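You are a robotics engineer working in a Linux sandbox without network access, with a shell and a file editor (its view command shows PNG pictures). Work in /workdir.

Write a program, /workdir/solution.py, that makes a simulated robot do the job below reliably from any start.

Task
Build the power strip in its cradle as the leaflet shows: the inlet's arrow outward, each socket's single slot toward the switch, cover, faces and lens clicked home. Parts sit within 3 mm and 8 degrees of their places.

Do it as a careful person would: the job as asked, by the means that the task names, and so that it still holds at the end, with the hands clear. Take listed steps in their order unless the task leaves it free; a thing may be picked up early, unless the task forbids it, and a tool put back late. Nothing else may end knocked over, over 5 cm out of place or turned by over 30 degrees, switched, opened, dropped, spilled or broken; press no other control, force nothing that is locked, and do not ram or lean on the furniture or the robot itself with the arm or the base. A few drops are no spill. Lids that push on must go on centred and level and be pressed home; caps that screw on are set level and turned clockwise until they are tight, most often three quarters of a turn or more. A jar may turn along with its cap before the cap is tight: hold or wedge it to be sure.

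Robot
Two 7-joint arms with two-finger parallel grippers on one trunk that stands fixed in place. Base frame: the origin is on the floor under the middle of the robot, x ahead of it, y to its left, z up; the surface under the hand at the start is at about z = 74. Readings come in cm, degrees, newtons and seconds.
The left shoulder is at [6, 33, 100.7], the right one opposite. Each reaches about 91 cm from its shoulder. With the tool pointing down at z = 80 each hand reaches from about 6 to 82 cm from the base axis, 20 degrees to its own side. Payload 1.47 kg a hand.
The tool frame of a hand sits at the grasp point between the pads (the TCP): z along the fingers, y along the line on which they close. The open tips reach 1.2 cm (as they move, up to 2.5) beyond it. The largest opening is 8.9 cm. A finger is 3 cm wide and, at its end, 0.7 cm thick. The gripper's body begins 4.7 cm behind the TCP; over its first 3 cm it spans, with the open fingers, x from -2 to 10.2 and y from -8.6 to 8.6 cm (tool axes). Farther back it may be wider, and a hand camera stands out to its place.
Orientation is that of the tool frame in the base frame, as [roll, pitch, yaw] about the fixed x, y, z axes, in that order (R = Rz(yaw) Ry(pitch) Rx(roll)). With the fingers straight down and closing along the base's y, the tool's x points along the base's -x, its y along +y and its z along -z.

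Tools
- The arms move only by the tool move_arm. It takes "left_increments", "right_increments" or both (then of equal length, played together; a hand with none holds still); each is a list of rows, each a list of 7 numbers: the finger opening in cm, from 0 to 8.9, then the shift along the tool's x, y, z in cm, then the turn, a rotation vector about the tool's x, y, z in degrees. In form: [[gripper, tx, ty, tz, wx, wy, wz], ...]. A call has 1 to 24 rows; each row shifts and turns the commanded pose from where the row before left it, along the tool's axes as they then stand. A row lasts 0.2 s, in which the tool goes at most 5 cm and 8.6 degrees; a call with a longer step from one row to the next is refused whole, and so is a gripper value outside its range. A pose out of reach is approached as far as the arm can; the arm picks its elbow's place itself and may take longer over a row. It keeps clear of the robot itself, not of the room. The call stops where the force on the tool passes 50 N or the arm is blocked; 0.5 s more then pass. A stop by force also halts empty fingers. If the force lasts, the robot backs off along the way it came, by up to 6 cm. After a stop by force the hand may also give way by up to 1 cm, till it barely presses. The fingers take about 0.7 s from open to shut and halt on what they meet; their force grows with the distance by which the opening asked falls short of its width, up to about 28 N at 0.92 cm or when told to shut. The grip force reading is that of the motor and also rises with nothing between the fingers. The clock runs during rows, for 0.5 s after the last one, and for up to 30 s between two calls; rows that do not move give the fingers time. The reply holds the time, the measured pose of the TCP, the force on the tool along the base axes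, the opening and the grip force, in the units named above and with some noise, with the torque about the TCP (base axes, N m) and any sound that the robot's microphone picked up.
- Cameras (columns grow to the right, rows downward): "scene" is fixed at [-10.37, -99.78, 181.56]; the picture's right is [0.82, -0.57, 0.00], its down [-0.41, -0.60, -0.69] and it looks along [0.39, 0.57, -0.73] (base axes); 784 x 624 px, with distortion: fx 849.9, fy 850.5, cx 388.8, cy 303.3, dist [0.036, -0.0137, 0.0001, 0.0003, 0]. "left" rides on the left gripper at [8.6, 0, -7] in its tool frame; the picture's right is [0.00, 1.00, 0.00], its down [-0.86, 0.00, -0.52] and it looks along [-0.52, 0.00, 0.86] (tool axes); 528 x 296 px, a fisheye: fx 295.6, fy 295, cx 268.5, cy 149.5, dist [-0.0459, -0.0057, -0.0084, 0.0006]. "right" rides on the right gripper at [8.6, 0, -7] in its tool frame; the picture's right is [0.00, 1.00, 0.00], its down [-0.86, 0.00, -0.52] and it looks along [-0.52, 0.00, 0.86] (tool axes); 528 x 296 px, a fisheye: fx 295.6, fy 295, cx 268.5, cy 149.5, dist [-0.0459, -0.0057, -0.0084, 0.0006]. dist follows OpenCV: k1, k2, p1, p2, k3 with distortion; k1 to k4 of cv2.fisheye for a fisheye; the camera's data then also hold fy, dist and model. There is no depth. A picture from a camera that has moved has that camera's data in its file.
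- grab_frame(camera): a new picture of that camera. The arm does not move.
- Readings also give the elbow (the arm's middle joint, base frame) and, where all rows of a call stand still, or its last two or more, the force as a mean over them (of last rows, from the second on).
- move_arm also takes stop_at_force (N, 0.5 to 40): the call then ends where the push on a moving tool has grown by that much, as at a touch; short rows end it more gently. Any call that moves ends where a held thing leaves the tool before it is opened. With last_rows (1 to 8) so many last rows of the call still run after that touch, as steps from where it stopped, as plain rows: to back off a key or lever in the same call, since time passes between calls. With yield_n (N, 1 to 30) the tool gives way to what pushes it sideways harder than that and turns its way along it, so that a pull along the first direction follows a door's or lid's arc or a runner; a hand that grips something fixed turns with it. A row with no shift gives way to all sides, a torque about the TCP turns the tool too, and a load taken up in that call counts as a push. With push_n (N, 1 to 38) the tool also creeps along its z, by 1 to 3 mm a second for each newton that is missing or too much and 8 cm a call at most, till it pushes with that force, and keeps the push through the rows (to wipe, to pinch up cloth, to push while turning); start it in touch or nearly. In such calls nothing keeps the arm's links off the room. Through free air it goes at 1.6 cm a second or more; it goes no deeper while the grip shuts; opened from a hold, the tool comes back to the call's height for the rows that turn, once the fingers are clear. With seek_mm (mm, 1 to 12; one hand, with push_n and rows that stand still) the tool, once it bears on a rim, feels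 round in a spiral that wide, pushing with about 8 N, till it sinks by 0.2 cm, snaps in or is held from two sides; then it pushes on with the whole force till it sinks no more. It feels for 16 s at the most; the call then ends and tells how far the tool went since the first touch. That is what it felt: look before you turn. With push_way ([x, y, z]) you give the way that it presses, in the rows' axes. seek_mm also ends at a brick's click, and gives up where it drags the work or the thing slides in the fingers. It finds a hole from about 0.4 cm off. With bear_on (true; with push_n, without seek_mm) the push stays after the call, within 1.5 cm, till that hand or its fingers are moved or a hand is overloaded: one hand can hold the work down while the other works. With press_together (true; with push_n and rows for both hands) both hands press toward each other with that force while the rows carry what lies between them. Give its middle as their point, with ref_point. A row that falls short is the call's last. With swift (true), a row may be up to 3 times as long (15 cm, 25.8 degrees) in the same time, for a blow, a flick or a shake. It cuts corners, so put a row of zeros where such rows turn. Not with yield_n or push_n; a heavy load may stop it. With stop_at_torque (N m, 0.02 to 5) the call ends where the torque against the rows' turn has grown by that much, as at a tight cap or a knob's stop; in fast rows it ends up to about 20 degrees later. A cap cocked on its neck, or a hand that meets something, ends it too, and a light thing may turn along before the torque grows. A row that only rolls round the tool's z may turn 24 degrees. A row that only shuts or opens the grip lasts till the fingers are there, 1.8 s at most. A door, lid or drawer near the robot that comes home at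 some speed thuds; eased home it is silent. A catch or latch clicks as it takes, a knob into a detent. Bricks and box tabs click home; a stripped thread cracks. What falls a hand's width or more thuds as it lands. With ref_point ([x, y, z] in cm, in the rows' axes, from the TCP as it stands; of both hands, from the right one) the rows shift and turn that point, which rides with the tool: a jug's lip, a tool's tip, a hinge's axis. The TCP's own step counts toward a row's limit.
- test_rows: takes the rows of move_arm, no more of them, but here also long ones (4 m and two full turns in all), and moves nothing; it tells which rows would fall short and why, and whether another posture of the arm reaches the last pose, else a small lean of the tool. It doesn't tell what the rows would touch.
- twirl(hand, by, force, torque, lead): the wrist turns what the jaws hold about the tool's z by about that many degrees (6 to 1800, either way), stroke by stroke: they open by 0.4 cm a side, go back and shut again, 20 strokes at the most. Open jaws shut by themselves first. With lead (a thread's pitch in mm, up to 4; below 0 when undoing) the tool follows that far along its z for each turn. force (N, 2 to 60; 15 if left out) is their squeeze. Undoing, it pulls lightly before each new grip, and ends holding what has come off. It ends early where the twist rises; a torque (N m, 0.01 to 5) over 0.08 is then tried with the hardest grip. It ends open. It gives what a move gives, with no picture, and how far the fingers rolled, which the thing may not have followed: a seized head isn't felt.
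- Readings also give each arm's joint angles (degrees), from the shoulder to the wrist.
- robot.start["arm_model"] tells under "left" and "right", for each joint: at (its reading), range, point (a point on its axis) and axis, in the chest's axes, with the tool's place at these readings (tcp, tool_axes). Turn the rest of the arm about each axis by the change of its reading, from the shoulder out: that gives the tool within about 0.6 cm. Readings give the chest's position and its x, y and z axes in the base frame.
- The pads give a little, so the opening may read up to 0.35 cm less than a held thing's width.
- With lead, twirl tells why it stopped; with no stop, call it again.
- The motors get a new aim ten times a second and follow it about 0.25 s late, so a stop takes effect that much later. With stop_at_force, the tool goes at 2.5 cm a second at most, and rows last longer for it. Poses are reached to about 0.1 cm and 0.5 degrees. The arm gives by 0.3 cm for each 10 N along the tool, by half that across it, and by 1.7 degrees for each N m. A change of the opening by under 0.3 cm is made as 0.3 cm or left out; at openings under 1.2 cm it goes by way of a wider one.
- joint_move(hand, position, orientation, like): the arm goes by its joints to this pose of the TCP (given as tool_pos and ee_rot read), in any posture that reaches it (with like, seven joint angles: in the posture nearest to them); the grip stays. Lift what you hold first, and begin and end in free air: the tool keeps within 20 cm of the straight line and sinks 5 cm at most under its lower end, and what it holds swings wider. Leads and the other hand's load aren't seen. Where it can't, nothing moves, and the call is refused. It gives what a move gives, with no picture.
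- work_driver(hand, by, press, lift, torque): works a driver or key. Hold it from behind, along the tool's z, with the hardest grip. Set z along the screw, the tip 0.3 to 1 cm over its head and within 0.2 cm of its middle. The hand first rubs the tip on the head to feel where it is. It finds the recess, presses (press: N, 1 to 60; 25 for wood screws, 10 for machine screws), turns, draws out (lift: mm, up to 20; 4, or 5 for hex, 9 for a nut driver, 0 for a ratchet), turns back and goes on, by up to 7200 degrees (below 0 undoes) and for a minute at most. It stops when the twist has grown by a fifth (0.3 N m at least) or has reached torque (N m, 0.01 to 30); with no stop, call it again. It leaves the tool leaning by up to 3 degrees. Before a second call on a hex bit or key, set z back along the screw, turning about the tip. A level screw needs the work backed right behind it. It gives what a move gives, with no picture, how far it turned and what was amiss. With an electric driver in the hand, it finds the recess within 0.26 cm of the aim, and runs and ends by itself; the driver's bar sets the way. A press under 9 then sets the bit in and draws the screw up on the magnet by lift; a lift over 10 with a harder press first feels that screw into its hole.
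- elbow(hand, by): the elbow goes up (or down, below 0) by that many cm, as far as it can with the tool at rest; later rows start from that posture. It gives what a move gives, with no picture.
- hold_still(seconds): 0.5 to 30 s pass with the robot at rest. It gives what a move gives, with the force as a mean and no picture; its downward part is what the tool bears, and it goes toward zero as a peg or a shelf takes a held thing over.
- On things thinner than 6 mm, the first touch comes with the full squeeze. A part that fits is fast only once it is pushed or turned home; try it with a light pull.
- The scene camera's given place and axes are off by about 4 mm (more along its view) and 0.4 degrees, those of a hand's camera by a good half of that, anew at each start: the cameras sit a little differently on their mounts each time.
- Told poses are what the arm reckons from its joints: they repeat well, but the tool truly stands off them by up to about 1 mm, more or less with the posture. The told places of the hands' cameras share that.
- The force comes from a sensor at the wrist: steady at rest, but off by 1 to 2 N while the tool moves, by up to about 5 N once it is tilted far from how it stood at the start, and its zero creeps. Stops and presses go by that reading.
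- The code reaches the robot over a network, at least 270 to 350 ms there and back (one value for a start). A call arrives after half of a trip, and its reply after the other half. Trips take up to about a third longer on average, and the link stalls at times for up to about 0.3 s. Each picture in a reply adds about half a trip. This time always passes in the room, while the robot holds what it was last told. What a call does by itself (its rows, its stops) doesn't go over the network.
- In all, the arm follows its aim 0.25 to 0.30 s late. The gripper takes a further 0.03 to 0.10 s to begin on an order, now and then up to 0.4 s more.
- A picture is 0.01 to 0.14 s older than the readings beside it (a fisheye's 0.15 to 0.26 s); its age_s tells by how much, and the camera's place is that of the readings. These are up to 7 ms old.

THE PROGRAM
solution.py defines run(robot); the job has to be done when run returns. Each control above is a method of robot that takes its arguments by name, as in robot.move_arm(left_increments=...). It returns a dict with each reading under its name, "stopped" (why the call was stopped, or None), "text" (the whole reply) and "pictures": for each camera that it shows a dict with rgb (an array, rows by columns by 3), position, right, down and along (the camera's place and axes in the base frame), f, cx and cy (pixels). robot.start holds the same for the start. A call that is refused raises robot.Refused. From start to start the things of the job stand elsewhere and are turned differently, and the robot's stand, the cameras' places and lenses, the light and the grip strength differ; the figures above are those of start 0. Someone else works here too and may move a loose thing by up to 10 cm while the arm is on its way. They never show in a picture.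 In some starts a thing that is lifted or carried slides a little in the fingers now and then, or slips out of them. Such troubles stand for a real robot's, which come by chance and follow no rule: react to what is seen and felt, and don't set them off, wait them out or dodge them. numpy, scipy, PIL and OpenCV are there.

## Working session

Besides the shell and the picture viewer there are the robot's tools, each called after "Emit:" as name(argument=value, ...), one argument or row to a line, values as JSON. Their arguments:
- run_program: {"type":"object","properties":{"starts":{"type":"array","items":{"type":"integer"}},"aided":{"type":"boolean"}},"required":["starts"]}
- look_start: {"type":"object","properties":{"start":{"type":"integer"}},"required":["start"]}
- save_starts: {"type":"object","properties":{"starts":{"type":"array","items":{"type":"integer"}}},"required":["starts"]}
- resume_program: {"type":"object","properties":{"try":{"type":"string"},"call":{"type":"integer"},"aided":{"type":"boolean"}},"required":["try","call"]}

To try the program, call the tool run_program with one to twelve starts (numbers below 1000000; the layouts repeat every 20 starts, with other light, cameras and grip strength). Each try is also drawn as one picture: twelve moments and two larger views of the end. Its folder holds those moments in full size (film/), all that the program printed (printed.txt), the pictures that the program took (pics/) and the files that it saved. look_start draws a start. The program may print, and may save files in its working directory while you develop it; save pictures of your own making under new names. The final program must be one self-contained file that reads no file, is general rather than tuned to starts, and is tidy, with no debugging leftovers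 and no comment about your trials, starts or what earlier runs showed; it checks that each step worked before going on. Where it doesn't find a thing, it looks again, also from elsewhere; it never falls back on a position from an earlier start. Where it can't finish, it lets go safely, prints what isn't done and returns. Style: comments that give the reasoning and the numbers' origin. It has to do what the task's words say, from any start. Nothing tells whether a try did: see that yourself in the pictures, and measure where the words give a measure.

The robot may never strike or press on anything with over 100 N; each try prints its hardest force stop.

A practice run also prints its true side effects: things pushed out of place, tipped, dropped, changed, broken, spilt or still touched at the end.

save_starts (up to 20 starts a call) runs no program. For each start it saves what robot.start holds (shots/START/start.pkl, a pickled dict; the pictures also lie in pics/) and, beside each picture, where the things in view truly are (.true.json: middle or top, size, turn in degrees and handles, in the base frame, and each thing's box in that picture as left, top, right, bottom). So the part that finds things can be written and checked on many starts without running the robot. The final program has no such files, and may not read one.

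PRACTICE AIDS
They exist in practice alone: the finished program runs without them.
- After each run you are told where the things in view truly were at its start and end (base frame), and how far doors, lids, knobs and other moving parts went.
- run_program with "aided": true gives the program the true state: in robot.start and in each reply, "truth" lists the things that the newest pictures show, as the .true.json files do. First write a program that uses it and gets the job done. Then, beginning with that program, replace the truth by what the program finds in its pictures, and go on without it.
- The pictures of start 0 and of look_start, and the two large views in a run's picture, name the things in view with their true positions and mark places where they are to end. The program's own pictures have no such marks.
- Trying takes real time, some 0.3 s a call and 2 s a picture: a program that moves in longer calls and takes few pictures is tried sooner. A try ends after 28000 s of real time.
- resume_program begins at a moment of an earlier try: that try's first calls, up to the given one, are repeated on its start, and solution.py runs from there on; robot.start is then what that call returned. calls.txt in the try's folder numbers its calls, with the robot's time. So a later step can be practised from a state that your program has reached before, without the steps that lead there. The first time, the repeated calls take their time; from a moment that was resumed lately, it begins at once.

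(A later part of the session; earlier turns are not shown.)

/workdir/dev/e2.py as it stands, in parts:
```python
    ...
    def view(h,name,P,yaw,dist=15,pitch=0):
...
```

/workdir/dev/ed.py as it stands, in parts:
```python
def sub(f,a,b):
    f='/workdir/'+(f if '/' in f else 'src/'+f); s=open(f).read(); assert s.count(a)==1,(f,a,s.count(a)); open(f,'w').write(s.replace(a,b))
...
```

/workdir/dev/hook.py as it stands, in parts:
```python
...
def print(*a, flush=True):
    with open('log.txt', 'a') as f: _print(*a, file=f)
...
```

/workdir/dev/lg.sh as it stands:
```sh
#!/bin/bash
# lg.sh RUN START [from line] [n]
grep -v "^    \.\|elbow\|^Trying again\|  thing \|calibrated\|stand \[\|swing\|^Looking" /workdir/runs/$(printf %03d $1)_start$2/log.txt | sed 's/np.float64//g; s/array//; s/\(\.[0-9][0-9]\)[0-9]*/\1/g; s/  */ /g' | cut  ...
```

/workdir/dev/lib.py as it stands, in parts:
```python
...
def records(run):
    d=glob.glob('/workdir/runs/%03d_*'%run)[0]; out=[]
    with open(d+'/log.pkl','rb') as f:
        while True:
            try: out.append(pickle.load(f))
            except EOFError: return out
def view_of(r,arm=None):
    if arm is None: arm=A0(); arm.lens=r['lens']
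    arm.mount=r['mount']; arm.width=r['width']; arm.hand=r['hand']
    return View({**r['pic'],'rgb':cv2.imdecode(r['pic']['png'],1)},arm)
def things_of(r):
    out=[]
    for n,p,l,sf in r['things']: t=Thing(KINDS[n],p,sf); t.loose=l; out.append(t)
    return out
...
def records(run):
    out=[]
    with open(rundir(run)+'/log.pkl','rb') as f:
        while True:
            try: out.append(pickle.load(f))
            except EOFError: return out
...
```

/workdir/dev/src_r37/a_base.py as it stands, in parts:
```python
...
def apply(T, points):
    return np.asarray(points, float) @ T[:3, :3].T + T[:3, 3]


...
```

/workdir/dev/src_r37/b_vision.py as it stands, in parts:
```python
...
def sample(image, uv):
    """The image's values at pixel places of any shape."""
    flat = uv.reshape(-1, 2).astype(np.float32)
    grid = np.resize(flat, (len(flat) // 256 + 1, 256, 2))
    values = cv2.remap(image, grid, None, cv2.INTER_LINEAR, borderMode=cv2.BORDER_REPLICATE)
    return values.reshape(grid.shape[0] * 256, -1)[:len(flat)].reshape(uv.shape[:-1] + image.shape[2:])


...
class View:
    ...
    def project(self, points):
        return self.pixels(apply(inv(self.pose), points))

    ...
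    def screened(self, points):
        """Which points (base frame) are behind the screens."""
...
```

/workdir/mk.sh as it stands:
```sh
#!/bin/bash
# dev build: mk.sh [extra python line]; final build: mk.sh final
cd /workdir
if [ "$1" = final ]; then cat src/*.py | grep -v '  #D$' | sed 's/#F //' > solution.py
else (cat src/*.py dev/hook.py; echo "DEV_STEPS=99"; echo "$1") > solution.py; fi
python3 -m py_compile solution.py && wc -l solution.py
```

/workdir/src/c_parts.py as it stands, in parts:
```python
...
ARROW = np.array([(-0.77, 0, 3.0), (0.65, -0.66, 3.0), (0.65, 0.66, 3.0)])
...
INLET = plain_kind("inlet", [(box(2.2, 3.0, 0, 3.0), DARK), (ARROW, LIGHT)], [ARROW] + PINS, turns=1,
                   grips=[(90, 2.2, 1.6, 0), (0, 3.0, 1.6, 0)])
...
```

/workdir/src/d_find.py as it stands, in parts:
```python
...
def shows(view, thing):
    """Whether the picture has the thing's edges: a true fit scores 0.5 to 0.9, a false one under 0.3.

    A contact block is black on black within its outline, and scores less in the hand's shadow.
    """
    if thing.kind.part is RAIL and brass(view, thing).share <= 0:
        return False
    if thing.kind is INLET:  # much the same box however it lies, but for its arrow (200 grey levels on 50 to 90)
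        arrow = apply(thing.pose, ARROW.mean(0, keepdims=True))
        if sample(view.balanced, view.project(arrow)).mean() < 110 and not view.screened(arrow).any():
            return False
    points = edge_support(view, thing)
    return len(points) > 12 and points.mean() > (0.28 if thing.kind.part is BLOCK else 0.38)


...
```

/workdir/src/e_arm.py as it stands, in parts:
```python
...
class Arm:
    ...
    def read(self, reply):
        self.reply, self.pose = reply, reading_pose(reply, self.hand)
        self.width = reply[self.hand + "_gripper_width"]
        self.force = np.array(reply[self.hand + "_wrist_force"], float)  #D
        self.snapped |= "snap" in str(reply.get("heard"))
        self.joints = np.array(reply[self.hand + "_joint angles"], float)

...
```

Emit:
resume_program(
  try="037_start19",
  call=574,
  aided=true,
)

```text
start 19: the program ran to its end; ended at 1852 s after 152 calls; force stops 0; side effects: none; picture: runs/043_start19/film.png
truly, at the start (base frame, cm): lower shell middle [37.2, -20.2, 74.9], turned 100.0 degrees; contact rail middle [55.7, -53.4, 75.2], turned -6.0 degrees; contact rail middle [55.3, -57.1, 75.2], turned -6.0 degrees; mains inlet middle [43.3, 9.2, 75.5], turned 154.0 degrees; rocker switch middle [42.7, 22.0, 76.2], turned 127.0 degrees; sleeved resistor middle [67.5, 6.8, 74.5], turned 148.0 degrees; contact block middle [84.0, 17.0, 75.0], turned -178.0 degrees; safety shutter middle [40.1, -0.7, 74.6], turned 135.0 degrees; contact block middle [39.9, 37.4, 75.0], turned -27.0 degrees; safety shutter middle [72.8, -5.5, 74.6], turned 3.0 degrees; contact block middle [71.5, 1.5, 75.0], turned 175.0 degrees; safety shutter middle [54.9, 27.6, 74.6], turned 129.0 degrees; contact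 block middle [63.2, 18.2, 75.0], turned -96.0 degrees; safety shutter middle [73.5, 15.2, 74.6], turned -140.0 degrees; strip cover middle [62.8, -12.9, 75.5], turned -91.0 degrees; socket face middle [56.5, -36.6, 74.7], turned 1.0 degrees
truly, at the end (base frame, cm): lower shell middle [51.8, -13.5, 75.7], turned -90.0 degrees; contact rail middle [49.9, -18.5, 75.9], turned -90.0 degrees; contact rail middle [53.7, -18.5, 75.9], turned 90.0 degrees; mains inlet middle [51.9, 0.8, 76.6], turned -90.0 degrees; rocker switch middle [51.9, -3.3, 77.3], turned 90.0 degrees; sleeved resistor middle [51.8, -6.7, 76.4], turned 41.0 degrees; contact block middle [51.8, -16.0, 76.1], turned -90.0 degrees; safety shutter middle [51.8, -26.5, 77.5], turned -90.0 degrees; contact block middle [51.8, -26.5, 76.1], turned -90.0 degrees; safety shutter middle [51.8, -10.9, 77.5], turned -89.0 degrees; contact block middle [51.8, -10.9, 76.1], turned -90.0 degrees; safety shutter middle [51.8, -21.2, 77.5], turned 90.0 degrees; contact block middle [51.8, -21.2, 76.1], turned -90.0 degrees; safety shutter middle [51.8, -16.0, 77.5], turned -90.0 degrees; strip cover middle [51.8, -13.5, 77.5], turned -90.0 degrees; socket face middle [56.5, -36.6, 74.7], turned 1.0 degrees
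real 480 cpu 124 steps 99 []
```

```bash
cd /workdir; dev/lg.sh 43 19 1 200 | grep -v "strip\|load\|bottom\|held\|after [crs]" | head -50
```

```text
[574] STATE step 14 time 1417.4
[576] after inlet [-0.36 -0.07 0.23 -2.78 -1.41 0.92] 0.54 0.44
[579] after inlet [-0.03 -0.24 0.11 -1.03 -1.52 0.41] 0.28 0.39
[582] after inlet [ 0.12 -0.02 0.36 -0.1 -13.27 -0.18] 0.81 0.48
[585] after inlet [-0.7 0.13 -0.23 3.04 6.42 2.13] 0.83 0.48
The inlet is no longer in its place.
[623] stray (([51.85, 1.36, 76.65]), (63.64), (404.71), [(0.64)])
[623] PLAN toppled inlet set down right [51.85 1.36 76.65] yaw -89.56 lean -0.0 3.05 4.85 [40. 0. 74.06]
[625] close toppled inlet [51.87 1.36 76.65] -89.83 0.72
[631] set down toppled inlet -0.17 [-1.7 -1.1 0. ]
[655] IDENTIFY 4 ['toppled inlet 0 -82: 139', 'toppled inlet 0 -82: 139', 'toppled inlet 0 -172: 88']
[655] PLAN toppled inlet tip right [39.91 0.6 75.16] yaw -82.04 lean -25.0 3.0 4.8 [44.81 7.25 75.56]
[658] close toppled inlet [39.9 0.76 75.16] -82.13 0.82
[664] set down toppled inlet -0.09 [0.5 0.7 0.5]
[681] IDENTIFY 4 ['inlet 137: 215', 'inlet 136: 215', 'toppled inlet 4 137: 143']
[681] PLAN inlet insert right [44.03 8.06 75.56] yaw -133.12 lean -0.0 2.2 4.0 [51.87 0.76 75.11]
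[684] close inlet [44.07 8.04 75.56] 137.4 0.87
[692] touch inlet [0.02 0.06 0.06] [-0.08 0. 0.38] [-1.8 -1.6 0.3]
[693] pressed inlet [0.03 0.08 0.05] [-0.18 0. 0.38] [-1.9 -1.9 0.1]
[693] seated inlet right [-0.05 0.14 -0.05 0.18 0. -0.38] [0. 0.] 90.21
[697] after inlet [ 0.09 0.08 0.23 3.12 -3.44 0.06] 0.4 0.68
[700] press_top -0.03 False
[701] STATE step 14 time 1788.0
[704] after inlet [ 0.12 0.07 -0.08 1.82 -3.88 0.13] 0.25 0.57
[710] PLAN cover insert right [ 62.83 -12.91 75.61] yaw -91.21 lean -0.0 5.6 7.4 [ 51.84 -13.44 75.91]
[712] close cover [ 62.76 -12.87 75.61] -91.33 0.94
[720] touch cover [0.01 0.02 0.17] [-0.16 0.1 0.23] [-1.9 -1.3 -0.1]
[721] pressed cover [-0.03 0.03 0.02] [-0.16 0.2 0.23] [-2.8 0.2 -1.2]
[721] seated cover right [ 0.05 -0.02 -0.02 0.2 -0.16 -0.23] [0. 0.] 0.26
[725] STATE step 99 time 1844.3
Not done: socket face (4), lens (1)
```

```bash
cd /workdir && cat > /tmp/e8.py <<'P'
exec(open('/workdir/dev/ed.py').read())
sub('d_find.py','''    if thing.kind is INLET:  # much the same box however it lies, but for its arrow (200 grey levels on 50 to 90)
        arrow = apply(thing.pose, ARROW.mean(0, keepdims=True))
        if sample(view.balanced, view.project(arrow)).mean() < 110 and not view.screened(arrow).any():
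            return False
''','''    if thing.kind is INLET:  # much the same box however it lies, but for its arrow, which is 3 times as bright
        spots = apply(thing.pose, [ARROW.mean(0), (-0.5, 0.8, 3.0)])
        arrow, beside = sample(view.balanced, view.project(spots)).mean(1)
        if arrow < 1.6 * beside and not view.screened(spots).any():
            return False
''')
P
python3 /tmp/e8.py; python3 - <<'P'
exec(open('/workdir/dev/lib.py').read())
o=[]
for d in sorted(glob.glob('/workdir/runs/0[34][1-7]_start*/log.pkl')):
  run=(int(d.split('/')[-2][:3]),int(d.split('start')[1].split('/')[0]))
  try: R=records(run)
  except Exception as e: continue
  for r in R:
    if r['tag'] in('after','close','bottom') and r['things'][0][0]=='inlet':
        v=view_of(r); t=things_of(r)[0]
        a,b=sample(v.balanced,v.project(apply(t.pose,[ARROW.mean(0),(-.5,.8,3)]))).mean(1)
        o.append((round(float(a/b),1),run,r['tag'][0]))
print(sorted(o)[:24])
P
./mk.sh 'DEV_CALLS=1250; DEV_DROP=lambda rng,step,seed: int(rng.integers(-1,5)) if step in np.random.default_rng(seed).choice([3,3,4,4,5,5,6,7,8,9,10,11,12,13,15,16,17,18,19,19],4,replace=False) else None'; cp -r src dev/src_r44
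```

```text
[(0.7, (36, 10), 'c'), (1.0, (41, 19), 'a'), (1.0, (41, 19), 'a'), (1.0, (41, 19), 'a'), (1.0, (43, 19), 'a'), (1.0, (43, 19), 'a'), (1.0, (43, 19), 'a'), (1.1, (41, 19), 'a'), (1.1, (41, 19), 'a'), (1.1, (43, 19), 'a'), (1.3, (32, 10), 'b'), (1.3, (41, 19), 'a'), (2.0, (37, 19), 'b'), (2.1, (32, 10), 'b'), (2.2, (43, 19), 'b'), (2.3, (32, 3), 'b'), (2.3, (32, 10), 'c'), (2.3, (36, 17), 'b'), (2.4, (36, 13), 'b'), (2.4, (37, 3), 'b'), (2.4, (37, 13), 'b'), (2.6, (32, 2), 'b'), (2.7, (32, 2), 'c'), (2.7, (37, 2), 'b')]
2556 solution.py
```

Emit:
run_program(
  starts=[20,21,23,25,26,28,29,31,33,34,36,38],
  aided=true,
)

```text
start 20: the program ran to its end; ended at 1924 s after 775 calls; force stops 0; side effects: none; picture: runs/044_start20/film.png
truly, at the start (base frame, cm): lower shell middle [40.3, -25.5, 74.9], turned -87.0 degrees; contact rail middle [58.4, -50.0, 75.2], turned -7.0 degrees; contact rail middle [57.9, -53.8, 75.2], turned -7.0 degrees; mains inlet middle [61.4, 33.9, 75.5], turned 78.0 degrees; rocker switch middle [52.7, 10.0, 76.2], turned -101.0 degrees; sleeved resistor middle [68.0, 30.0, 74.5], turned 147.0 degrees; contact block middle [42.5, 17.1, 75.0], turned 23.0 degrees; safety shutter middle [48.5, 39.6, 74.6], turned -105.0 degrees; contact block middle [45.3, -4.8, 75.0], turned 168.0 degrees; safety shutter middle [67.7, 25.3, 74.6], turned 52.0 degrees; contact block middle [75.3, -11.8, 75.0], turned 23.0 degrees; safety shutter middle [43.1, 24.2, 74.6], turned 93.0 degrees; contact block middle [41.3, 8.3, 75.0], turned -60.0 degrees; safety shutter middle [66.9, 20.4, 74.6], turned -70.0 degrees; strip cover middle [67.7, -8.0, 75.5], turned -91.0 degrees; socket face middle [74.0, -33.1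, 74.7], turned -24.0 degrees
truly, at the end (base frame, cm): lower shell middle [56.8, -13.4, 75.7], turned -90.0 degrees; contact rail middle [54.9, -18.4, 75.9], turned 90.0 degrees; contact rail middle [58.8, -18.4, 75.9], turned 90.0 degrees; mains inlet middle [56.9, 0.8, 76.6], turned -90.0 degrees; rocker switch middle [56.9, -3.2, 77.3], turned -90.0 degrees; sleeved resistor middle [56.9, -6.6, 76.4], turned 90.0 degrees; contact block middle [56.8, -16.0, 76.1], turned -90.0 degrees; safety shutter middle [56.9, -21.2, 77.5], turned -91.0 degrees; contact block middle [56.9, -26.4, 76.1], turned 90.0 degrees; safety shutter middle [56.9, -10.8, 77.5], turned -90.0 degrees; contact block middle [56.8, -10.8, 76.1], turned 90.0 degrees; safety shutter middle [56.8, -26.4, 77.5], turned -90.0 degrees; contact block middle [56.9, -21.2, 76.1], turned -90.0 degrees; safety shutter middle [56.8, -16.0, 77.5], turned -90.0 degrees; strip cover middle [56.8, -13.4, 77.5], turned -90.0 degrees; socket face middle [56.8, -16.0, 79.1], turned -90.0 degrees
real 2797 cpu 376 steps 20 []

start 21: the program ran to its end; ended at 2040 s after 807 calls; force stops 0; side effects: none; picture: runs/044_start21/film.png
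truly, at the start (base frame, cm): lower shell middle [36.4, -7.9, 74.9], turned -85.0 degrees; contact rail middle [44.1, -31.0, 75.2], turned 2.0 degrees; contact rail middle [44.3, -34.8, 75.2], turned 2.0 degrees; mains inlet middle [28.9, 1.9, 75.5], turned 2.0 degrees; rocker switch middle [58.2, 24.8, 76.2], turned -121.0 degrees; sleeved resistor middle [29.4, 40.7, 74.5], turned 41.0 degrees; contact block middle [34.1, 22.4, 75.0], turned 169.0 degrees; safety shutter middle [29.2, 20.1, 74.6], turned -179.0 degrees; contact block middle [60.6, 36.6, 75.0], turned 26.0 degrees; safety shutter middle [37.6, 32.3, 74.6], turned -66.0 degrees; contact block middle [64.1, 29.8, 75.0], turned -28.0 degrees; safety shutter middle [38.9, 42.3, 74.6], turned 113.0 degrees; contact block middle [40.5, 20.6, 75.0], turned -63.0 degrees; safety shutter middle [46.8, 20.3, 74.6], turned -148.0 degrees; strip cover middle [57.1, -1.6, 75.5], turned 92.0 degrees; socket face middle [52.0, -40.3, 74.7], turned -113.0 degrees
truly, at the end (base frame, cm): lower shell middle [46.8, -3.4, 75.7], turned -90.0 degrees; contact rail middle [45.0, -8.4, 75.9], turned -90.0 degrees; rocker switch middle [46.9, 6.8, 77.3], turned -90.0 degrees; safety shutter middle [46.8, -16.3, 77.5], turned -90.0 degrees; contact block middle [46.8, -11.1, 76.1], turned -90.0 degrees; safety shutter middle [46.8, -11.2, 77.5], turned 90.0 degrees; contact block middle [46.8, -16.3, 76.1], turned 90.0 degrees; strip cover middle [46.8, -3.4, 77.5], turned -90.0 degrees; socket face middle [46.8, -0.8, 79.1], turned -90.0 degrees; socket face middle [46.8, -6.0, 79.1], turned -90.0 degrees; socket face middle [46.8, -16.4, 79.1], turned -90.0 degrees; socket face middle [46.8, -11.2, 79.1],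 turned -90.0 degrees; lamp lens middle [46.8, 3.4, 79.2], turned -146.0 degrees; rail stand middle [44.2, -32.8, 74.5], turned -87.0 degrees
real 3022 cpu 442 steps 20 []

start 23: the program ran to its end; ended at 1775 s after 737 calls; force stops 0; side effects: none; picture: runs/044_start23/film.png
truly, at the start (base frame, cm): lower shell middle [26.0, -27.6, 74.9], turned -87.0 degrees; contact rail middle [43.1, -54.0, 75.2], turned -8.0 degrees; contact rail middle [42.6, -57.8, 75.2], turned -8.0 degrees; mains inlet middle [33.8, -3.4, 75.5], turned 162.0 degrees; rocker switch middle [24.5, 29.6, 76.2], turned 13.0 degrees; sleeved resistor middle [28.5, 2.5, 74.5], turned -120.0 degrees; contact block middle [46.6, 17.9, 75.0], turned 179.0 degrees; safety shutter middle [52.5, 8.7, 74.6], turned -156.0 degrees; contact block middle [68.3, 28.6, 75.0], turned 105.0 degrees; safety shutter middle [37.5, 21.6, 74.6], turned 12.0 degrees; contact block middle [28.7, 22.1, 75.0], turned 59.0 degrees; safety shutter middle [64.8, 16.3, 74.6], turned 15.0 degrees; contact block middle [52.7, 24.6, 75.0], turned 128.0 degrees; safety shutter middle [29.3, 10.5, 74.6], turned -177.0 degrees; strip cover middle [58.2, -6.5, 75.5], turned -89.0 degrees; socket face middle [31.9, -47.9, 74.7], turned 100.0 degrees
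truly, at the end (base frame, cm): lower shell middle [41.8, -13.5, 75.7], turned -90.0 degrees; contact rail middle [39.9, -18.5, 75.9], turned 90.0 degrees; contact rail middle [43.7, -18.5, 75.9], turned 90.0 degrees; mains inlet middle [41.8, 0.7, 76.6], turned -90.0 degrees; rocker switch middle [41.8, -3.3, 77.3], turned 90.0 degrees; sleeved resistor middle [41.8, -6.7, 76.4], turned -90.0 degrees; contact block middle [41.8, -21.3, 76.1], turned -90.0 degrees; safety shutter middle [41.8, -10.9, 77.5], turned 90.0 degrees; contact block middle [41.8, -10.9, 76.1], turned 90.0 degrees; safety shutter middle [41.8, -26.5, 77.5], turned 90.0 degrees; contact block middle [41.8, -26.4, 76.1], turned 90.0 degrees; safety shutter middle [41.9, -16.1, 77.5], turned 90.0 degrees; contact block middle [41.8, -16.1, 76.1], turned 90.0 degrees; safety shutter middle [41.8, -21.3, 77.5], turned -90.0 degrees; strip cover middle [41.8, -13.5, 77.5], turned -90.0 degrees; socket face middle [41.8, -10.9, 79.1], turned -90.0 degrees
real 2609 cpu 292 steps 20 []

start 25: the program ran to its end; ended at 2469 s after 969 calls; force stops 0; side effects: none; picture: runs/044_start25/film.png
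truly, at the start (base frame, cm): lower shell middle [29.8, -7.1, 74.9], turned -92.0 degrees; contact rail middle [42.9, -41.6, 75.2], turned -12.0 degrees; contact rail middle [42.1, -45.3, 75.2], turned -12.0 degrees; mains inlet middle [55.7, 46.2, 75.5], turned 153.0 degrees; rocker switch middle [35.7, 43.0, 76.2], turned -104.0 degrees; sleeved resistor middle [46.9, 26.0, 74.5], turned -167.0 degrees; contact block middle [23.1, 4.5, 75.0], turned 110.0 degrees; safety shutter middle [35.4, 21.5, 74.6], turned 95.0 degrees; contact block middle [38.4, 26.4, 75.0], turned -4.0 degrees; safety shutter middle [41.4, 20.3, 74.6], turned -33.0 degrees; contact block middle [52.1, 28.6, 75.0], turned -11.0 degrees; safety shutter middle [28.3, 27.6, 74.6], turned 120.0 degrees; contact block middle [29.8, 33.9, 75.0], turned -109.0 degrees; safety shutter middle [47.9, 34.7, 74.6], turned 169.0 degrees; strip cover middle [56.1, -4.3, 75.5], turned 103.0 degrees; socket face middle [30.6, -54.2, 74.7], turned -179.0 degrees
truly, at the end (base frame, cm): lower shell middle [41.8, -3.5, 75.7], turned -90.0 degrees; rocker switch middle [41.9, 6.7, 77.3], turned -90.0 degrees; strip cover middle [41.8, -3.5, 77.5], turned -90.0 degrees; socket face middle [41.8, -0.9, 79.1], turned -90.0 degrees; socket face middle [41.8, -16.5, 79.1], turned -90.0 degrees; socket face middle [41.8, -11.3, 79.1], turned -90.0 degrees; socket face middle [41.8, -6.1, 79.1], turned -90.0 degrees; lamp lens middle [41.8, 3.3, 79.2], turned -169.0 degrees; rail stand middle [42.5, -43.4, 74.5], turned -102.0 degrees
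real 3302 cpu 419 steps 20 []

start 26: the program ran to its end; ended at 3436 s after 1157 calls; force stops 0; side effects: none; picture: runs/044_start26/film.png
truly, at the start (base frame, cm): lower shell middle [49.8, -8.0, 74.9], turned -90.0 degrees; contact rail middle [58.8, -41.0, 75.2], turned 0.0 degrees; contact rail middle [58.8, -44.8, 75.2], turned 0.0 degrees; mains inlet middle [55.2, 20.8, 75.5], turned 43.0 degrees; rocker switch middle [59.4, 35.8, 76.2], turned 142.0 degrees; sleeved resistor middle [85.9, 44.4, 74.5], turned 166.0 degrees; contact block middle [73.6, 13.7, 75.0], turned -157.0 degrees; safety shutter middle [80.2, 34.5, 74.6], turned 78.0 degrees; contact block middle [44.3, 38.3, 75.0], turned 154.0 degrees; safety shutter middle [66.6, 22.0, 74.6], turned -75.0 degrees; contact block middle [57.5, 45.6, 75.0], turned 148.0 degrees; safety shutter middle [74.4, 24.5, 74.6], turned -11.0 degrees; contact block middle [79.0, 10.3, 75.0], turned 105.0 degrees; safety shutter middle [70.1, 30.6, 74.6], turned -158.0 degrees; strip cover middle [73.9, -9.5, 75.5], turned 88.0 degrees; socket face middle [46.8, -29.1, 74.7], turned 89.0 degrees
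truly, at the end (base frame, cm): lower shell middle [61.8, -3.5, 75.7], turned -90.0 degrees; contact rail middle [63.8, -8.5, 75.9], turned -90.0 degrees; contact rail middle [60.0, -8.5, 75.9], turned -90.0 degrees; mains inlet middle [61.9, 10.7, 76.6], turned -90.0 degrees; rocker switch middle [60.3, 17.2, 75.4], turned -90.0 degrees; sleeved resistor middle [85.9, 44.4, 74.5], turned 166.0 degrees; contact block middle [73.6, 13.7, 75.0], turned -157.0 degrees; safety shutter middle [80.2, 34.5, 74.6], turned 78.0 degrees; contact block middle [44.3, 38.3, 75.0], turned 154.0 degrees; safety shutter middle [66.6, 22.0, 74.6], turned -75.0 degrees; contact block middle [57.5, 45.6, 75.0], turned 148.0 degrees; safety shutter middle [74.4, 24.5, 74.6], turned -11.0 degrees; contact block middle [79.0, 10.3, 75.0], turned 105.0 degrees; safety shutter middle [70.1, 30.6, 74.6], turned -158.0 degrees; strip cover middle [73.9, -9.5, 75.5], turned 88.0 degrees; socket face middle [46.8, -29.1, 74.7], turned 89.0 degrees
real 4351 cpu 917 steps 4 []

start 28: the program ran to its end; ended at 1954 s after 810 calls; force stops 0; side effects: none; picture: runs/044_start28/film.png
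truly, at the start (base frame, cm): lower shell middle [29.0, -9.6, 74.9], turned -92.0 degrees; contact rail middle [35.2, -46.6, 75.2], turned -1.0 degrees; contact rail middle [35.2, -50.4, 75.2], turned -1.0 degrees; mains inlet middle [65.5, 9.1, 75.5], turned -160.0 degrees; rocker switch middle [35.3, -10.3, 76.2], turned 77.0 degrees; sleeved resistor middle [25.3, 9.4, 74.5], turned -120.0 degrees; contact block middle [53.4, 41.6, 75.0], turned -7.0 degrees; safety shutter middle [50.6, 16.9, 74.6], turned -174.0 degrees; contact block middle [65.6, 26.3, 75.0], turned 0.0 degrees; safety shutter middle [57.7, 17.1, 74.6], turned 96.0 degrees; contact block middle [56.6, 29.7, 75.0], turned -125.0 degrees; safety shutter middle [36.0, 27.9, 74.6], turned 31.0 degrees; contact block middle [71.1, 15.1, 75.0], turned -38.0 degrees; safety shutter middle [52.3, 7.7, 74.6], turned 39.0 degrees; strip cover middle [54.0, -11.9, 75.5], turned -93.0 degrees; socket face middle [33.4, -34.2, 74.7], turned -133.0 degrees
truly, at the end (base frame, cm): lower shell middle [41.8, -8.4, 75.7], turned -90.0 degrees; mains inlet middle [41.8, 5.7, 76.6], turned -90.0 degrees; rocker switch middle [41.8, 1.7, 77.3], turned 90.0 degrees; safety shutter middle [41.9, -21.5, 77.5], turned -90.0 degrees; strip cover middle [41.8, -8.4, 77.5], turned -90.0 degrees; socket face middle [41.8, -11.0, 79.1], turned -90.0 degrees; socket face middle [41.8, -16.2, 79.1], turned -90.0 degrees; socket face middle [41.8, -5.8, 79.1], turned -90.0 degrees; socket face middle [41.8, -21.4, 79.1], turned -90.0 degrees; lamp lens middle [41.8, -1.6, 79.2], turned -63.0 degrees; rail stand middle [35.2, -48.5, 74.5], turned -91.0 degrees
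real 2887 cpu 397 steps 20 []

start 29: the program ran to its end; ended at 1814 s after 745 calls; force stops 0; side effects: none; picture: runs/044_start29/film.png
truly, at the start (base frame, cm): lower shell middle [36.5, -21.0, 74.9], turned -92.0 degrees; contact rail middle [48.8, -55.6, 75.2], turned -7.0 degrees; contact rail middle [48.3, -59.3, 75.2], turned -7.0 degrees; mains inlet middle [34.7, 21.7, 75.5], turned 15.0 degrees; rocker switch middle [43.5, 15.8, 76.2], turned -90.0 degrees; sleeved resistor middle [44.3, 8.4, 74.5], turned 101.0 degrees; contact block middle [30.3, 5.0, 75.0], turned 26.0 degrees; safety shutter middle [59.7, 21.4, 74.6], turned 47.0 degrees; contact block middle [52.7, 4.0, 75.0], turned -169.0 degrees; safety shutter middle [57.9, 5.4, 74.6], turned -60.0 degrees; contact block middle [33.9, 0.0, 75.0], turned 14.0 degrees; safety shutter middle [53.3, 9.5, 74.6], turned 8.0 degrees; contact block middle [34.1, 14.8, 75.0], turned -154.0 degrees; safety shutter middle [66.5, 27.4, 74.6], turned -79.0 degrees; strip cover middle [59.8, -15.9, 75.5], turned -92.0 degrees; socket face middle [62.2, -39.7, 74.7], turned 13.0 degrees
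truly, at the end (base frame, cm): lower shell middle [46.8, -18.4, 75.7], turned -90.0 degrees; contact rail middle [45.0, -23.4, 75.9], turned 90.0 degrees; contact rail middle [48.7, -23.4, 75.9], turned 90.0 degrees; mains inlet middle [46.8, -4.2, 76.6], turned -90.0 degrees; rocker switch middle [46.9, -8.2, 77.3], turned -90.0 degrees; sleeved resistor middle [46.9, -11.5, 76.4], turned 90.0 degrees; contact block middle [46.9, -31.4, 76.1], turned 90.0 degrees; safety shutter middle [46.9, -15.8, 77.5], turned 90.0 degrees; contact block middle [46.8, -21.0, 76.1], turned 90.0 degrees; safety shutter middle [46.9, -26.1, 77.5], turned 90.0 degrees; contact block middle [46.9, -26.2, 76.1], turned 90.0 degrees; safety shutter middle [46.9, -31.4, 77.5], turned 90.0 degrees; contact block middle [46.9, -15.8, 76.1], turned -90.0 degrees; safety shutter middle [46.9, -21.1, 77.5], turned -90.0 degrees; strip cover middle [46.8, -18.4, 77.5], turned -90.0 degrees; socket face middle [46.8, -31.4, 79.1], turned -90.0 degrees
real 2588 cpu 295 steps 20 []

start 31: the program ran to its end; ended at 1259 s after 528 calls; force stops 0; side effects: none; picture: runs/044_start31/film.png
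truly, at the start (base frame, cm): lower shell middle [37.0, -0.3, 74.9], turned 84.0 degrees; contact rail middle [56.2, -41.0, 75.2], turned 2.0 degrees; contact rail middle [56.3, -44.8, 75.2], turned 2.0 degrees; mains inlet middle [47.6, 40.0, 75.5], turned 18.0 degrees; rocker switch middle [42.6, 44.8, 76.2], turned 55.0 degrees; sleeved resistor middle [70.9, 7.9, 74.5], turned -65.0 degrees; contact block middle [38.5, 35.6, 75.0], turned 54.0 degrees; safety shutter middle [45.5, 28.7, 74.6], turned -173.0 degrees; contact block middle [62.9, 27.8, 75.0], turned 31.0 degrees; safety shutter middle [81.1, 20.5, 74.6], turned 90.0 degrees; contact block middle [53.8, 33.7, 75.0], turned 92.0 degrees; safety shutter middle [59.1, 36.4, 74.6], turned -30.0 degrees; contact block middle [47.0, 18.5, 75.0], turned 67.0 degrees; safety shutter middle [54.8, 23.6, 74.6], turned 92.0 degrees; strip cover middle [63.5, -4.5, 75.5], turned -91.0 degrees; socket face middle [54.3, -31.0, 74.7], turned 3.0 degrees
truly, at the end (base frame, cm): lower shell middle [51.8, -3.4, 75.7], turned -90.0 degrees; contact rail middle [53.8, -8.4, 75.9], turned -90.0 degrees; contact rail middle [49.9, -8.4, 75.9], turned -90.0 degrees; mains inlet middle [51.9, 10.8, 76.6], turned -90.0 degrees; rocker switch middle [51.9, 6.8, 77.3], turned 90.0 degrees; sleeved resistor middle [51.9, 3.4, 76.4], turned 90.0 degrees; contact block middle [51.9, -11.2, 76.1], turned 90.0 degrees; safety shutter middle [51.9, -11.2, 77.5], turned 90.0 degrees; contact block middle [51.8, -16.3, 76.1], turned 90.0 degrees; safety shutter middle [51.9, -0.7, 77.5], turned 90.0 degrees; contact block middle [51.8, -6.0, 76.1], turned 90.0 degrees; safety shutter middle [51.9, -16.4, 77.5], turned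 -90.0 degrees; contact block middle [51.8, -0.7, 76.1], turned -90.0 degrees; safety shutter middle [51.9, -6.0, 77.5], turned 90.0 degrees; strip cover middle [51.8, -3.4, 77.5], turned -90.0 degrees; socket face middle [51.8, -0.8, 79.1], turned -90.0 degrees
real 2039 cpu 212 steps 16 []

start 33: the program ran to its end; ended at 1580 s after 673 calls; force stops 1, the hardest at 50 N; side effects: none; picture: runs/044_start33/film.png
truly, at the start (base frame, cm): lower shell middle [31.7, -17.5, 74.9], turned -91.0 degrees; contact rail middle [49.6, -52.9, 75.2], turned -8.0 degrees; contact rail middle [49.1, -56.7, 75.2], turned -8.0 degrees; mains inlet middle [42.9, 19.3, 75.5], turned 166.0 degrees; rocker switch middle [50.3, 23.9, 76.2], turned -39.0 degrees; sleeved resistor middle [64.1, 19.6, 74.5], turned 121.0 degrees; contact block middle [32.0, 13.7, 75.0], turned 159.0 degrees; safety shutter middle [28.5, 7.5, 74.6], turned -56.0 degrees; contact block middle [39.4, 12.4, 75.0], turned -9.0 degrees; safety shutter middle [45.1, 35.2, 74.6], turned 173.0 degrees; contact block middle [30.5, 32.4, 75.0], turned 59.0 degrees; safety shutter middle [61.7, 29.6, 74.6], turned 36.0 degrees; contact block middle [34.3, 23.6, 75.0], turned -97.0 degrees; safety shutter middle [35.2, 5.3, 74.6], turned 86.0 degrees; strip cover middle [61.2, -21.0, 75.5], turned 75.0 degrees; socket face middle [34.9, -39.6, 74.7], turned -76.0 degrees
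truly, at the end (base frame, cm): lower shell middle [46.8, -13.4, 75.7], turned -90.0 degrees; contact rail middle [45.0, -18.4, 75.9], turned 90.0 degrees; contact rail middle [48.8, -18.4, 75.9], turned 90.0 degrees; mains inlet middle [46.8, 0.8, 76.6], turned -90.0 degrees; rocker switch middle [46.9, -3.2, 77.3], turned -90.0 degrees; sleeved resistor middle [46.8, -6.6, 76.4], turned 90.0 degrees; contact block middle [46.8, -10.7, 76.1], turned 90.0 degrees; safety shutter middle [46.9, -26.3, 77.5], turned 89.0 degrees; contact block middle [46.8, -15.9, 76.1], turned -90.0 degrees; safety shutter middle [46.8, -15.9, 77.5], turned 90.0 degrees; contact block middle [46.8, -26.4, 76.1], turned 90.0 degrees; safety shutter middle [46.8, -10.7, 77.5], turned -89.0 degrees; contact block middle [46.8, -21.1, 76.1], turned -90.0 degrees; safety shutter middle [46.9, -21.2, 77.5], turned -90.0 degrees; strip cover middle [46.8, -13.4, 77.5], turned -90.0 degrees; socket face middle [46.8, -21.2, 79.1], turned -90.0 degrees
real 2353 cpu 263 steps 20 []

start 34: the program ran to its end; ended at 1617 s after 665 calls; force stops 0; side effects: none; picture: runs/044_start34/film.png
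truly, at the start (base frame, cm): lower shell middle [32.2, -6.2, 74.9], turned -80.0 degrees; contact rail middle [56.3, -51.0, 75.2], turned 11.0 degrees; contact rail middle [57.0, -54.7, 75.2], turned 11.0 degrees; mains inlet middle [36.7, 14.7, 75.5], turned -169.0 degrees; rocker switch middle [29.8, 13.9, 76.2], turned 85.0 degrees; sleeved resistor middle [40.6, 27.6, 74.5], turned -19.0 degrees; contact block middle [63.1, 11.3, 75.0], turned -18.0 degrees; safety shutter middle [36.7, 21.4, 74.6], turned 16.0 degrees; contact block middle [57.7, 11.8, 75.0], turned 89.0 degrees; safety shutter middle [48.7, 41.0, 74.6], turned -125.0 degrees; contact block middle [39.7, 35.6, 75.0], turned -27.0 degrees; safety shutter middle [48.2, 18.4, 74.6], turned 86.0 degrees; contact block middle [52.6, 15.7, 75.0], turned -93.0 degrees; safety shutter middle [68.4, 24.1, 74.6], turned -91.0 degrees; strip cover middle [58.5, -17.0, 75.5], turned 89.0 degrees; socket face middle [33.6, -33.5, 74.7], turned 123.0 degrees
truly, at the end (base frame, cm): lower shell middle [46.8, -8.4, 75.7], turned -90.0 degrees; contact rail middle [48.7, -13.5, 75.9], turned -90.0 degrees; contact rail middle [44.9, -13.5, 75.9], turned -90.0 degrees; mains inlet middle [46.8, 5.8, 76.6], turned -90.0 degrees; rocker switch middle [46.9, 1.7, 77.3], turned -90.0 degrees; sleeved resistor middle [46.9, -1.6, 76.4], turned 90.0 degrees; contact block middle [46.8, -11.1, 76.1], turned -90.0 degrees; safety shutter middle [46.9, -11.1, 77.5], turned 90.0 degrees; contact block middle [46.8, -16.3, 76.1], turned 90.0 degrees; safety shutter middle [46.9, -21.5, 77.5], turned -90.0 degrees; contact block middle [46.8, -5.9, 76.1], turned -90.0 degrees; safety shutter middle [46.8, -16.3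, 77.5], turned 90.0 degrees; contact block middle [46.8, -21.5, 76.1], turned -90.0 degrees; safety shutter middle [46.8, -5.8, 77.5], turned -90.0 degrees; strip cover middle [46.8, -8.4, 77.5], turned -90.0 degrees; socket face middle [46.8, -16.2, 79.1], turned -90.0 degrees
real 2377 cpu 276 steps 20 []

start 36: the program ran to its end; ended at 3630 s after 1242 calls; force stops 0; side effects: none; picture: runs/044_start36/film.png
truly, at the start (base frame, cm): lower shell middle [40.7, -20.8, 74.9], turned -87.0 degrees; contact rail middle [52.9, -46.0, 75.2], turned -4.0 degrees; contact rail middle [52.6, -49.8, 75.2], turned -4.0 degrees; mains inlet middle [33.7, -26.9, 75.5], turned -147.0 degrees; rocker switch middle [60.7, 4.2, 76.2], turned -108.0 degrees; sleeved resistor middle [82.5, 12.5, 74.5], turned 65.0 degrees; contact block middle [70.4, 3.0, 75.0], turned 163.0 degrees; safety shutter middle [34.3, -3.8, 74.6], turned -98.0 degrees; contact block middle [46.8, 13.4, 75.0], turned -144.0 degrees; safety shutter middle [75.5, 13.0, 74.6], turned 160.0 degrees; contact block middle [47.1, 19.7, 75.0], turned -113.0 degrees; safety shutter middle [61.6, 19.9, 74.6], turned 33.0 degrees; contact block middle [48.9, 32.2, 75.0], turned 133.0 degrees; safety shutter middle [54.7, 25.7, 74.6], turned -86.0 degrees; strip cover middle [61.0, -19.8, 75.5], turned -93.0 degrees; socket face middle [59.9, -58.8, 74.7], turned 130.0 degrees
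truly, at the end (base frame, cm): lower shell middle [51.8, -18.4, 75.7], turned -90.0 degrees; contact rail middle [49.9, -23.3, 75.9], turned 90.0 degrees; contact rail middle [53.8, -23.3, 75.9], turned 90.0 degrees; mains inlet middle [51.9, -4.2, 76.6], turned -90.0 degrees; rocker switch middle [51.9, -8.1, 77.3], turned 90.0 degrees; sleeved resistor middle [51.9, -11.5, 76.4], turned 90.0 degrees; contact block middle [61.4, -9.5, 78.1], turned 128.0 degrees; safety shutter middle [34.3, -3.8, 74.6], turned -98.0 degrees; contact block middle [51.9, -31.3, 76.1], turned -90.0 degrees; safety shutter middle [75.5, 13.0, 74.6], turned 160.0 degrees; contact block middle [51.9, -26.1, 76.1], turned 90.0 degrees; safety shutter middle [61.6, 19.9, 74.6], turned 33.0 degrees; contact block middle [48.9, 32.2, 75.0], turned 133.0 degrees; safety shutter middle [54.7, 25.7, 74.6], turned -86.0 degrees; strip cover middle [61.0, -19.8, 75.5], turned -93.0 degrees; socket face middle [59.9, -58.8, 74.7], turned 130.0 degrees
real 4613 cpu 984 steps 8 []

start 38: the program ran to its end; ended at 3308 s after 1248 calls; force stops 0; side effects: none; picture: runs/044_start38/film.png
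truly, at the start (base frame, cm): lower shell middle [37.3, -2.4, 74.9], turned -92.0 degrees; contact rail middle [41.5, -42.8, 75.2], turned 5.0 degrees; contact rail middle [41.8, -46.5, 75.2], turned 5.0 degrees; mains inlet middle [70.6, 24.6, 75.5], turned -14.0 degrees; rocker switch middle [28.7, -2.1, 76.2], turned -31.0 degrees; sleeved resistor middle [61.8, 28.3, 74.5], turned -39.0 degrees; contact block middle [59.0, 22.1, 75.0], turned -165.0 degrees; safety shutter middle [52.0, 47.2, 74.6], turned 8.0 degrees; contact block middle [69.8, 40.7, 75.0], turned -55.0 degrees; safety shutter middle [51.8, 34.4, 74.6], turned 53.0 degrees; contact block middle [44.8, 28.4, 75.0], turned -135.0 degrees; safety shutter middle [50.5, 19.4, 74.6], turned 91.0 degrees; contact block middle [40.2, 37.7, 75.0], turned 178.0 degrees; safety shutter middle [40.9, 22.8, 74.6], turned 165.0 degrees; strip cover middle [57.9, -0.1, 75.5], turned -85.0 degrees; socket face middle [57.8, -27.9, 74.7], turned -4.0 degrees
truly, at the end (base frame, cm): lower shell middle [46.8, -3.5, 75.7], turned -90.0 degrees; contact rail middle [48.7, -8.4, 75.9], turned -90.0 degrees; contact rail middle [45.0, -8.5, 75.9], turned -90.0 degrees; mains inlet middle [46.9, 10.7, 76.6], turned -90.0 degrees; rocker switch middle [46.9, 6.7, 77.3], turned -90.0 degrees; sleeved resistor middle [60.3, 12.9, 75.9], turned -39.0 degrees; contact block middle [59.0, 22.1, 75.0], turned -165.0 degrees; safety shutter middle [52.0, 47.2, 74.6], turned 8.0 degrees; contact block middle [69.8, 40.7, 75.0], turned -55.0 degrees; safety shutter middle [51.8, 34.4, 74.6], turned 53.0 degrees; contact block middle [44.8, 28.4, 75.0], turned -135.0 degrees; safety shutter middle [50.5, 19.4, 74.6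], turned 91.0 degrees; contact block middle [40.2, 37.7, 75.0], turned 178.0 degrees; safety shutter middle [40.9, 22.8, 74.6], turned 165.0 degrees; strip cover middle [57.9, -0.1, 75.5], turned -85.0 degrees; socket face middle [57.8, -27.9, 74.7], turned -4.0 degrees
real 3962 cpu 646 steps 5 []
```

```bash
cd /workdir; for s in 26 31 36 38; do echo "== $s"; n=$(grep -n "STATE" runs/044_start$s/log.txt | tail -1 | cut -d: -f1); tail -n +$n runs/044_start$s/log.txt | grep -v "^    \.\|elbow\|^Trying again\|swing\|^Looking\|\] strip\|\] load" | sed 's/np.float64//g; s/array//; s/\(\.[0-9][0-9]\)[0-9]*/\1/g; s/  */ /g' | cut -c1-150 | head -22; done
```

```text
== 26
[128] STATE step 4 time 330.5
[128] PLAN switch insert left [59.49 35.77 76.21] yaw 141.33 lean -0.0 2.6 4.4 [61.86 6.74 75.06]
[130] close switch [59.43 35.75 76.21] 142.04 0.86
[132] bottom [-0.01 0.02 -0. ] -0.1 0.77
[133] held 2.59 [-0.06 -0. -0.01 0.3 0. -0.14]
[135] DROPPED switch 4 [61.87 6.73 81.15]
[135] TROUBLE the switch slipped out of the fingers 
[155] IDENTIFY 4 ['resistor 178: -29', 'resistor 82: -32', 'resistor 171: -54']
[183] stray (([60.56, 16.79, 75.78]), (102.65), (-13.58), [(0.30)])
[279] stray (([60.37, 15.55, 76.96]), (154.30), (-92.42), [(0.18)])
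[291] stray (([ 72.66, -11.89, 79.38]), (165.93), (16.40), [(0.13)])
[291] TROUBLE no switch was found 
[325] stray (([60.19, 16.83, 76.18]), (103.74), (-29.75), [(0.28)])
[424] stray (([60.36, 15.54, 76.59]), (151.78), (-84.57), [(0.18)])
[436] stray (([ 72.75, -11.42, 79.33]), (152.78), (-8.05), [(0.14)])
[436] TROUBLE no switch was found 
[470] stray (([60.42, 16.82, 75.79]), (107.33), (-35.60), [(0.26)])
[566] stray (([60.47, 15.94, 76.03]), (36.57), (-234.07), [(0.15)])
[578] stray (([ 72.74, -12.08, 79.22]), (167.00), (-2.08), [(0.14)])
[578] TROUBLE no switch was found 
[612] stray (([60.65, 16.92, 75.52]), (104.39), (-4.67), [(0.30)])
[711] stray (([60.36, 16.14, 77.19]), (20.78), (-127.00), [(0.23)])
== 31
[464] STATE step 16 time 1131.5
[464] PLAN socket face insert right [ 41.09 -28.55 74.77] yaw 129.7 lean -0.0 4.2 6.0 [51.77 -5.94 78.28]
[466] close socket face [ 41.11 -28.75 74.77] 128.88 0.94
[468] bottom [0.01 0.06 0. ] 0.09 0.73
[469] held 4.2 [-0.1 -0.08 0.1 0.2 -0.1 -0.06]
[471] DROPPED socket face 1 [51.81 -5.97 80.9 ]
[471] TROUBLE the socket face slipped out of the fingers over its seat
[474] after socket face [ 0.48 -0.44 0.06 4.63 -13. 3.22] 1.0 0.56
[474] TROUBLE the socket face is not home 
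[477] PLAN toppled socket face tip right [44.68 -6.07 74.77] yaw 2.73 lean -25.0 4.42 6.22 [40.52 -0.53 76.13]
[480] close toppled socket face [45.3 -5.94 74.77] -87.34 0.41
[482] bottom [-0.01 0.17 -0. ] 0.17 0.31
[482] TROUBLE the toppled socket face is not between the fingers 
[483] PLAN toppled socket face tip right [45.3 -5.94 74.77] yaw 2.66 lean -25.0 4.42 6.22 [40.52 -0.53 76.13]
[486] close toppled socket face [45.31 -6.19 74.77] -87.66 0.41
[488] bottom [ 0.04 -0.17 -0. ] 0.47 0.32
[488] TROUBLE the toppled socket face is not between the fingers 
[489] PLAN toppled socket face tip right [45.31 -6.19 74.77] yaw 2.34 lean -25.0 4.42 6.22 [40.52 -0.53 76.13]
[492] close toppled socket face [45.26 -5.95 74.77] -87.27 0.39
[494] bottom [ 0.04 0.17 -0. ] 0.04 0.31
[494] TROUBLE the toppled socket face is not between the fingers 
[495] PLAN toppled socket face tip right [45.26 -5.95 74.77] yaw 2.73 lean -25.0 4.42 6.22 [40.52 -0.53 76.13]
== 36
[218] STATE step 8 time 545.4
[218] PLAN contact block insert left [70.37 3.02 75.01] yaw -107.29 lean -0.0 3.0 4.8 [ 51.72 -21.02 75.04]
[221] close contact block [70.48 3.01 75.01] 163.07 0.57
[223] bottom [-0.03 0.01 0. ] 0.01 0.53
[224] held 2.99 [ 0.02 -0.02 -0.02 -0. -0.2 0.12]
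[226] DROPPED contact block 4 [ 51.82 -20.99 80.8 ]
[226] TROUBLE the contact block slipped out of the fingers 
[260] stray (([ 51.85, -26.23, 77.97]), (164.83), (6.07), [(0.14)])
[345] stray (([61.66, -9.49, 78.46]), (79.40), (33.83), [(0.33)])
[363] stray (([ 51.97, -26.15, 78.4 ]), (63.21), (98.69), [(0.12)])
[363] TROUBLE no contact block was found 
[401] stray (([ 51.86, -26.35, 77.98]), (157.38), (7.04), [(0.12)])
[495] stray (([61.34, -9.23, 78.62]), (73.84), (31.31), [(0.33)])
[512] stray (([ 51.75, -26.41, 77.97]), (153.27), (101.10), [(0.19)])
[512] TROUBLE no contact block was found 
[542] stray (([ 52.1 , -28.8 , 76.61]), (81.68), (25.79), [(0.18)])
[631] stray (([61.59, -9.35, 78.32]), (81.67), (10.38), [(0.30)])
[648] stray (([ 52. , -26.17, 78.37]), (63.71), (104.94), [(0.13)])
[648] TROUBLE no contact block was found 
[686] stray (([ 51.91, -26.24, 76.34]), (178.15), (112.54), [(0.41)])
[780] stray (([61.4 , -9.78, 78.76]), (106.66), (41.50), [(0.33)])
[797] stray (([ 52. , -26.17, 78.23]), (136.20), (30.41), [(0.10)])
== 38
[234] STATE step 5 time 567.1
[234] PLAN resistor insert left [61.82 28.26 74.54] yaw -129.13 lean -0.0 1.0 2.8 [46.79 3.42 75.94]
[236] close resistor [61.85 28.27 74.54] 140.42 0.9
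[238] bottom [ 0.03 -0.02 0. ] 1.17 0.83
[239] held 0.99 [ 0.07 0.03 0.04 -0.1 0.1 -1.19]
[241] DROPPED resistor 4 [46.89 3.41 81.1 ]
[241] TROUBLE the resistor slipped out of the fingers 
[276] stray (([47.04, 6.86, 79.39]), (49.69), (26.86), [(0.37)])
[362] stray (([46.93, 6.44, 79.48]), (62.34), (43.71), [(0.14)])
[384] stray (([42.74, -1.57, 81.19]), (98.16), (-10.44), [(0.00)])
[384] TROUBLE no resistor was found 
[418] stray (([46.9 , 6.46, 79.52]), (154.52), (39.70), [(0.01)])
[509] stray (([46.88, 6.45, 79.45]), (110.25), (43.47), [(0.02)])
[528] stray (([42.74, -1.54, 81.34]), (77.70), (-10.30), [(0.00)])
[528] TROUBLE no resistor was found 
[561] stray (([46.84, 6.42, 79.32]), (71.69), (39.01), [(0.00)])
[650] stray (([46.88, 6.45, 79.44]), (72.71), (35.57), [(0.07)])
[667] stray (([42.81, -1.95, 81.93]), (32.89), (-8.81), [(0.00)])
[667] TROUBLE no resistor was found 
[701] stray (([46.93, 6.91, 79.42]), (77.46), (37.60), [(0.10)])
[795] stray (([46.93, 6.44, 79.46]), (14.16), (36.46), [(0.24)])
[813] stray (([42.11, -1.29, 81.27]), (32.13), (-12.64), [(0.06)])
```

```bash
cd /workdir && for d in runs/044_*; do echo "$(basename $d): $(grep -h "DROPPED\|TROUBLE\|no longer" $d/log.txt | sed 's/ slipped out of the fingers/ slip/; s/TROUBLE the //; s/\[ *[0-9.-]* *[0-9. -]*\]$//; s/contact //; s/socket //' | cut -c1-50 | head -14 | tr '\n' ';')"; done | cut -c1-520
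```

```text
044_start20: [119] DROPPED inlet 4 ;[119] inlet slip ;[294] DROPPED block 2 ;[294] block slip ;[381] shutter slip ;[455] DROPPED shutter 2 ;[455] shutter slip ;[636] DROPPED face 1 ;[636] face slip over its seat;[639] face is not home ;
044_start21: [81] shell slip ;[179] DROPPED switch 2 ;[179] switch slip ;[277] DROPPED resistor 3 ;[277] resistor slip ;[298] fingers met something beside the block ;[308] DROPPED block 0 ;[308] block slip ;[630] DROPPED face 0 ;[630] face slip over its seat;[633] face is not home ;
044_start23: [155] DROPPED switch 0 ;[155] switch slip ;[273] DROPPED resistor -1 ;[273] resistor slip over its seat;[276] resistor is not home ;[452] DROPPED shutter 1 ;[452] shutter slip ;[501] DROPPED shutter 4 ;[501] shutter slip ;
044_start25: [135] DROPPED inlet -1 ;[135] inlet slip over its seat;[185] DROPPED block 1 ;[185] block slip ;[292] DROPPED block 1 ;[292] block slip ;[508] shutter slip ;[586] shutter slip ;[698] shutter slip ;[868] DROPPED face 1 ;[868] face slip over its seat;[871] face is not home ;
044_start26: [135] DROPPED switch 4 ;[135] switch slip ;[291] TROUBLE no switch was found ;[436] TROUBLE no switch was found ;[578] TROUBLE no switch was found ;[723] TROUBLE no switch was found ;[865] TROUBLE no switch was found ;[1009] TROUBLE no switch was found ;[1154] TROUBLE no switch was found ;
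044_start28: [155] DROPPED switch 3 ;[155] switch slip ;[292] DROPPED block -1 ;[292] block slip over its seat;[323] DROPPED block 1 ;[323] block slip ;[381] toppled block is not between the fingers ;[387] toppled block is not between the fingers ;[395] fingers met something beside the toppled blo;[405] fingers shut to 2.9 cm on the toppled block ;[678] DROPPED face 1 ;[678] face slip over its seat;[681] face is not home ;
044_start29: [73] shell slip over its seat;[149] DROPPED switch 0 ;[149] switch slip ;[269] DROPPED resistor 1 ;[269] resistor slip ;[342] DROPPED block 4 ;[342] block slip ;[442] shutter slip ;[525] shutter slip ;[591] shutter slip ;[705] DROPPED face -1 ;[705] face slip over its seat;
044_start31: [226] DROPPED block 4 ;[226] block slip ;[282] DROPPED block 4 ;[282] block slip ;[471] DROPPED face 1 ;[471] face slip over its seat;[474] face is not home ;[482] toppled face is not between the fingers ;[488] toppled face is not between the fingers ;[494] toppled face is not between the fingers ;[506] toppled face is not between the fingers ;[512] toppled face is not between the fingers ;[518] toppled face is not between the fingers ;[524] toppled face is not between the fingers ;
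044_start33: [173] DROPPED block 3 ;[173] block slip ;[370] DROPPED shutter 4 ;[370] shutter slip ;[512] DROPPED face 2 ;[512] face slip over its seat;[515] face is not home ;[597] DROPPED face 2 ;[597] face slip over its seat;[600] face is not home ;
044_start34: [133] DROPPED inlet 2 ;[133] inlet slip ;[212] DROPPED switch 2 ;[212] switch slip ;[294] DROPPED resistor 4 ;[294] resistor slip ;[334] block slip ;[472] DROPPED shutter 0 ;[472] shutter slip ;
044_start36: [226] DROPPED block 4 ;[226] block slip ;[363] TROUBLE no block was found ;[512] TROUBLE no block was found ;[648] TROUBLE no block was found ;[797] TROUBLE no block was found ;[945] TROUBLE no block was found ;[1091] TROUBLE no block was found ;[1238] TROUBLE no block was found ;
044_start38: [150] DROPPED switch -1 ;[150] switch slip over its seat;[153] switch is not home ;[241] DROPPED resistor 4 ;[241] resistor slip ;[384] TROUBLE no resistor was found ;[528] TROUBLE no resistor was found ;[667] TROUBLE no resistor was found ;[813] TROUBLE no resistor was found ;[958] TROUBLE no resistor was found ;[1097] TROUBLE no resistor was found ;[1245] TROUBLE no resistor was found ;
```

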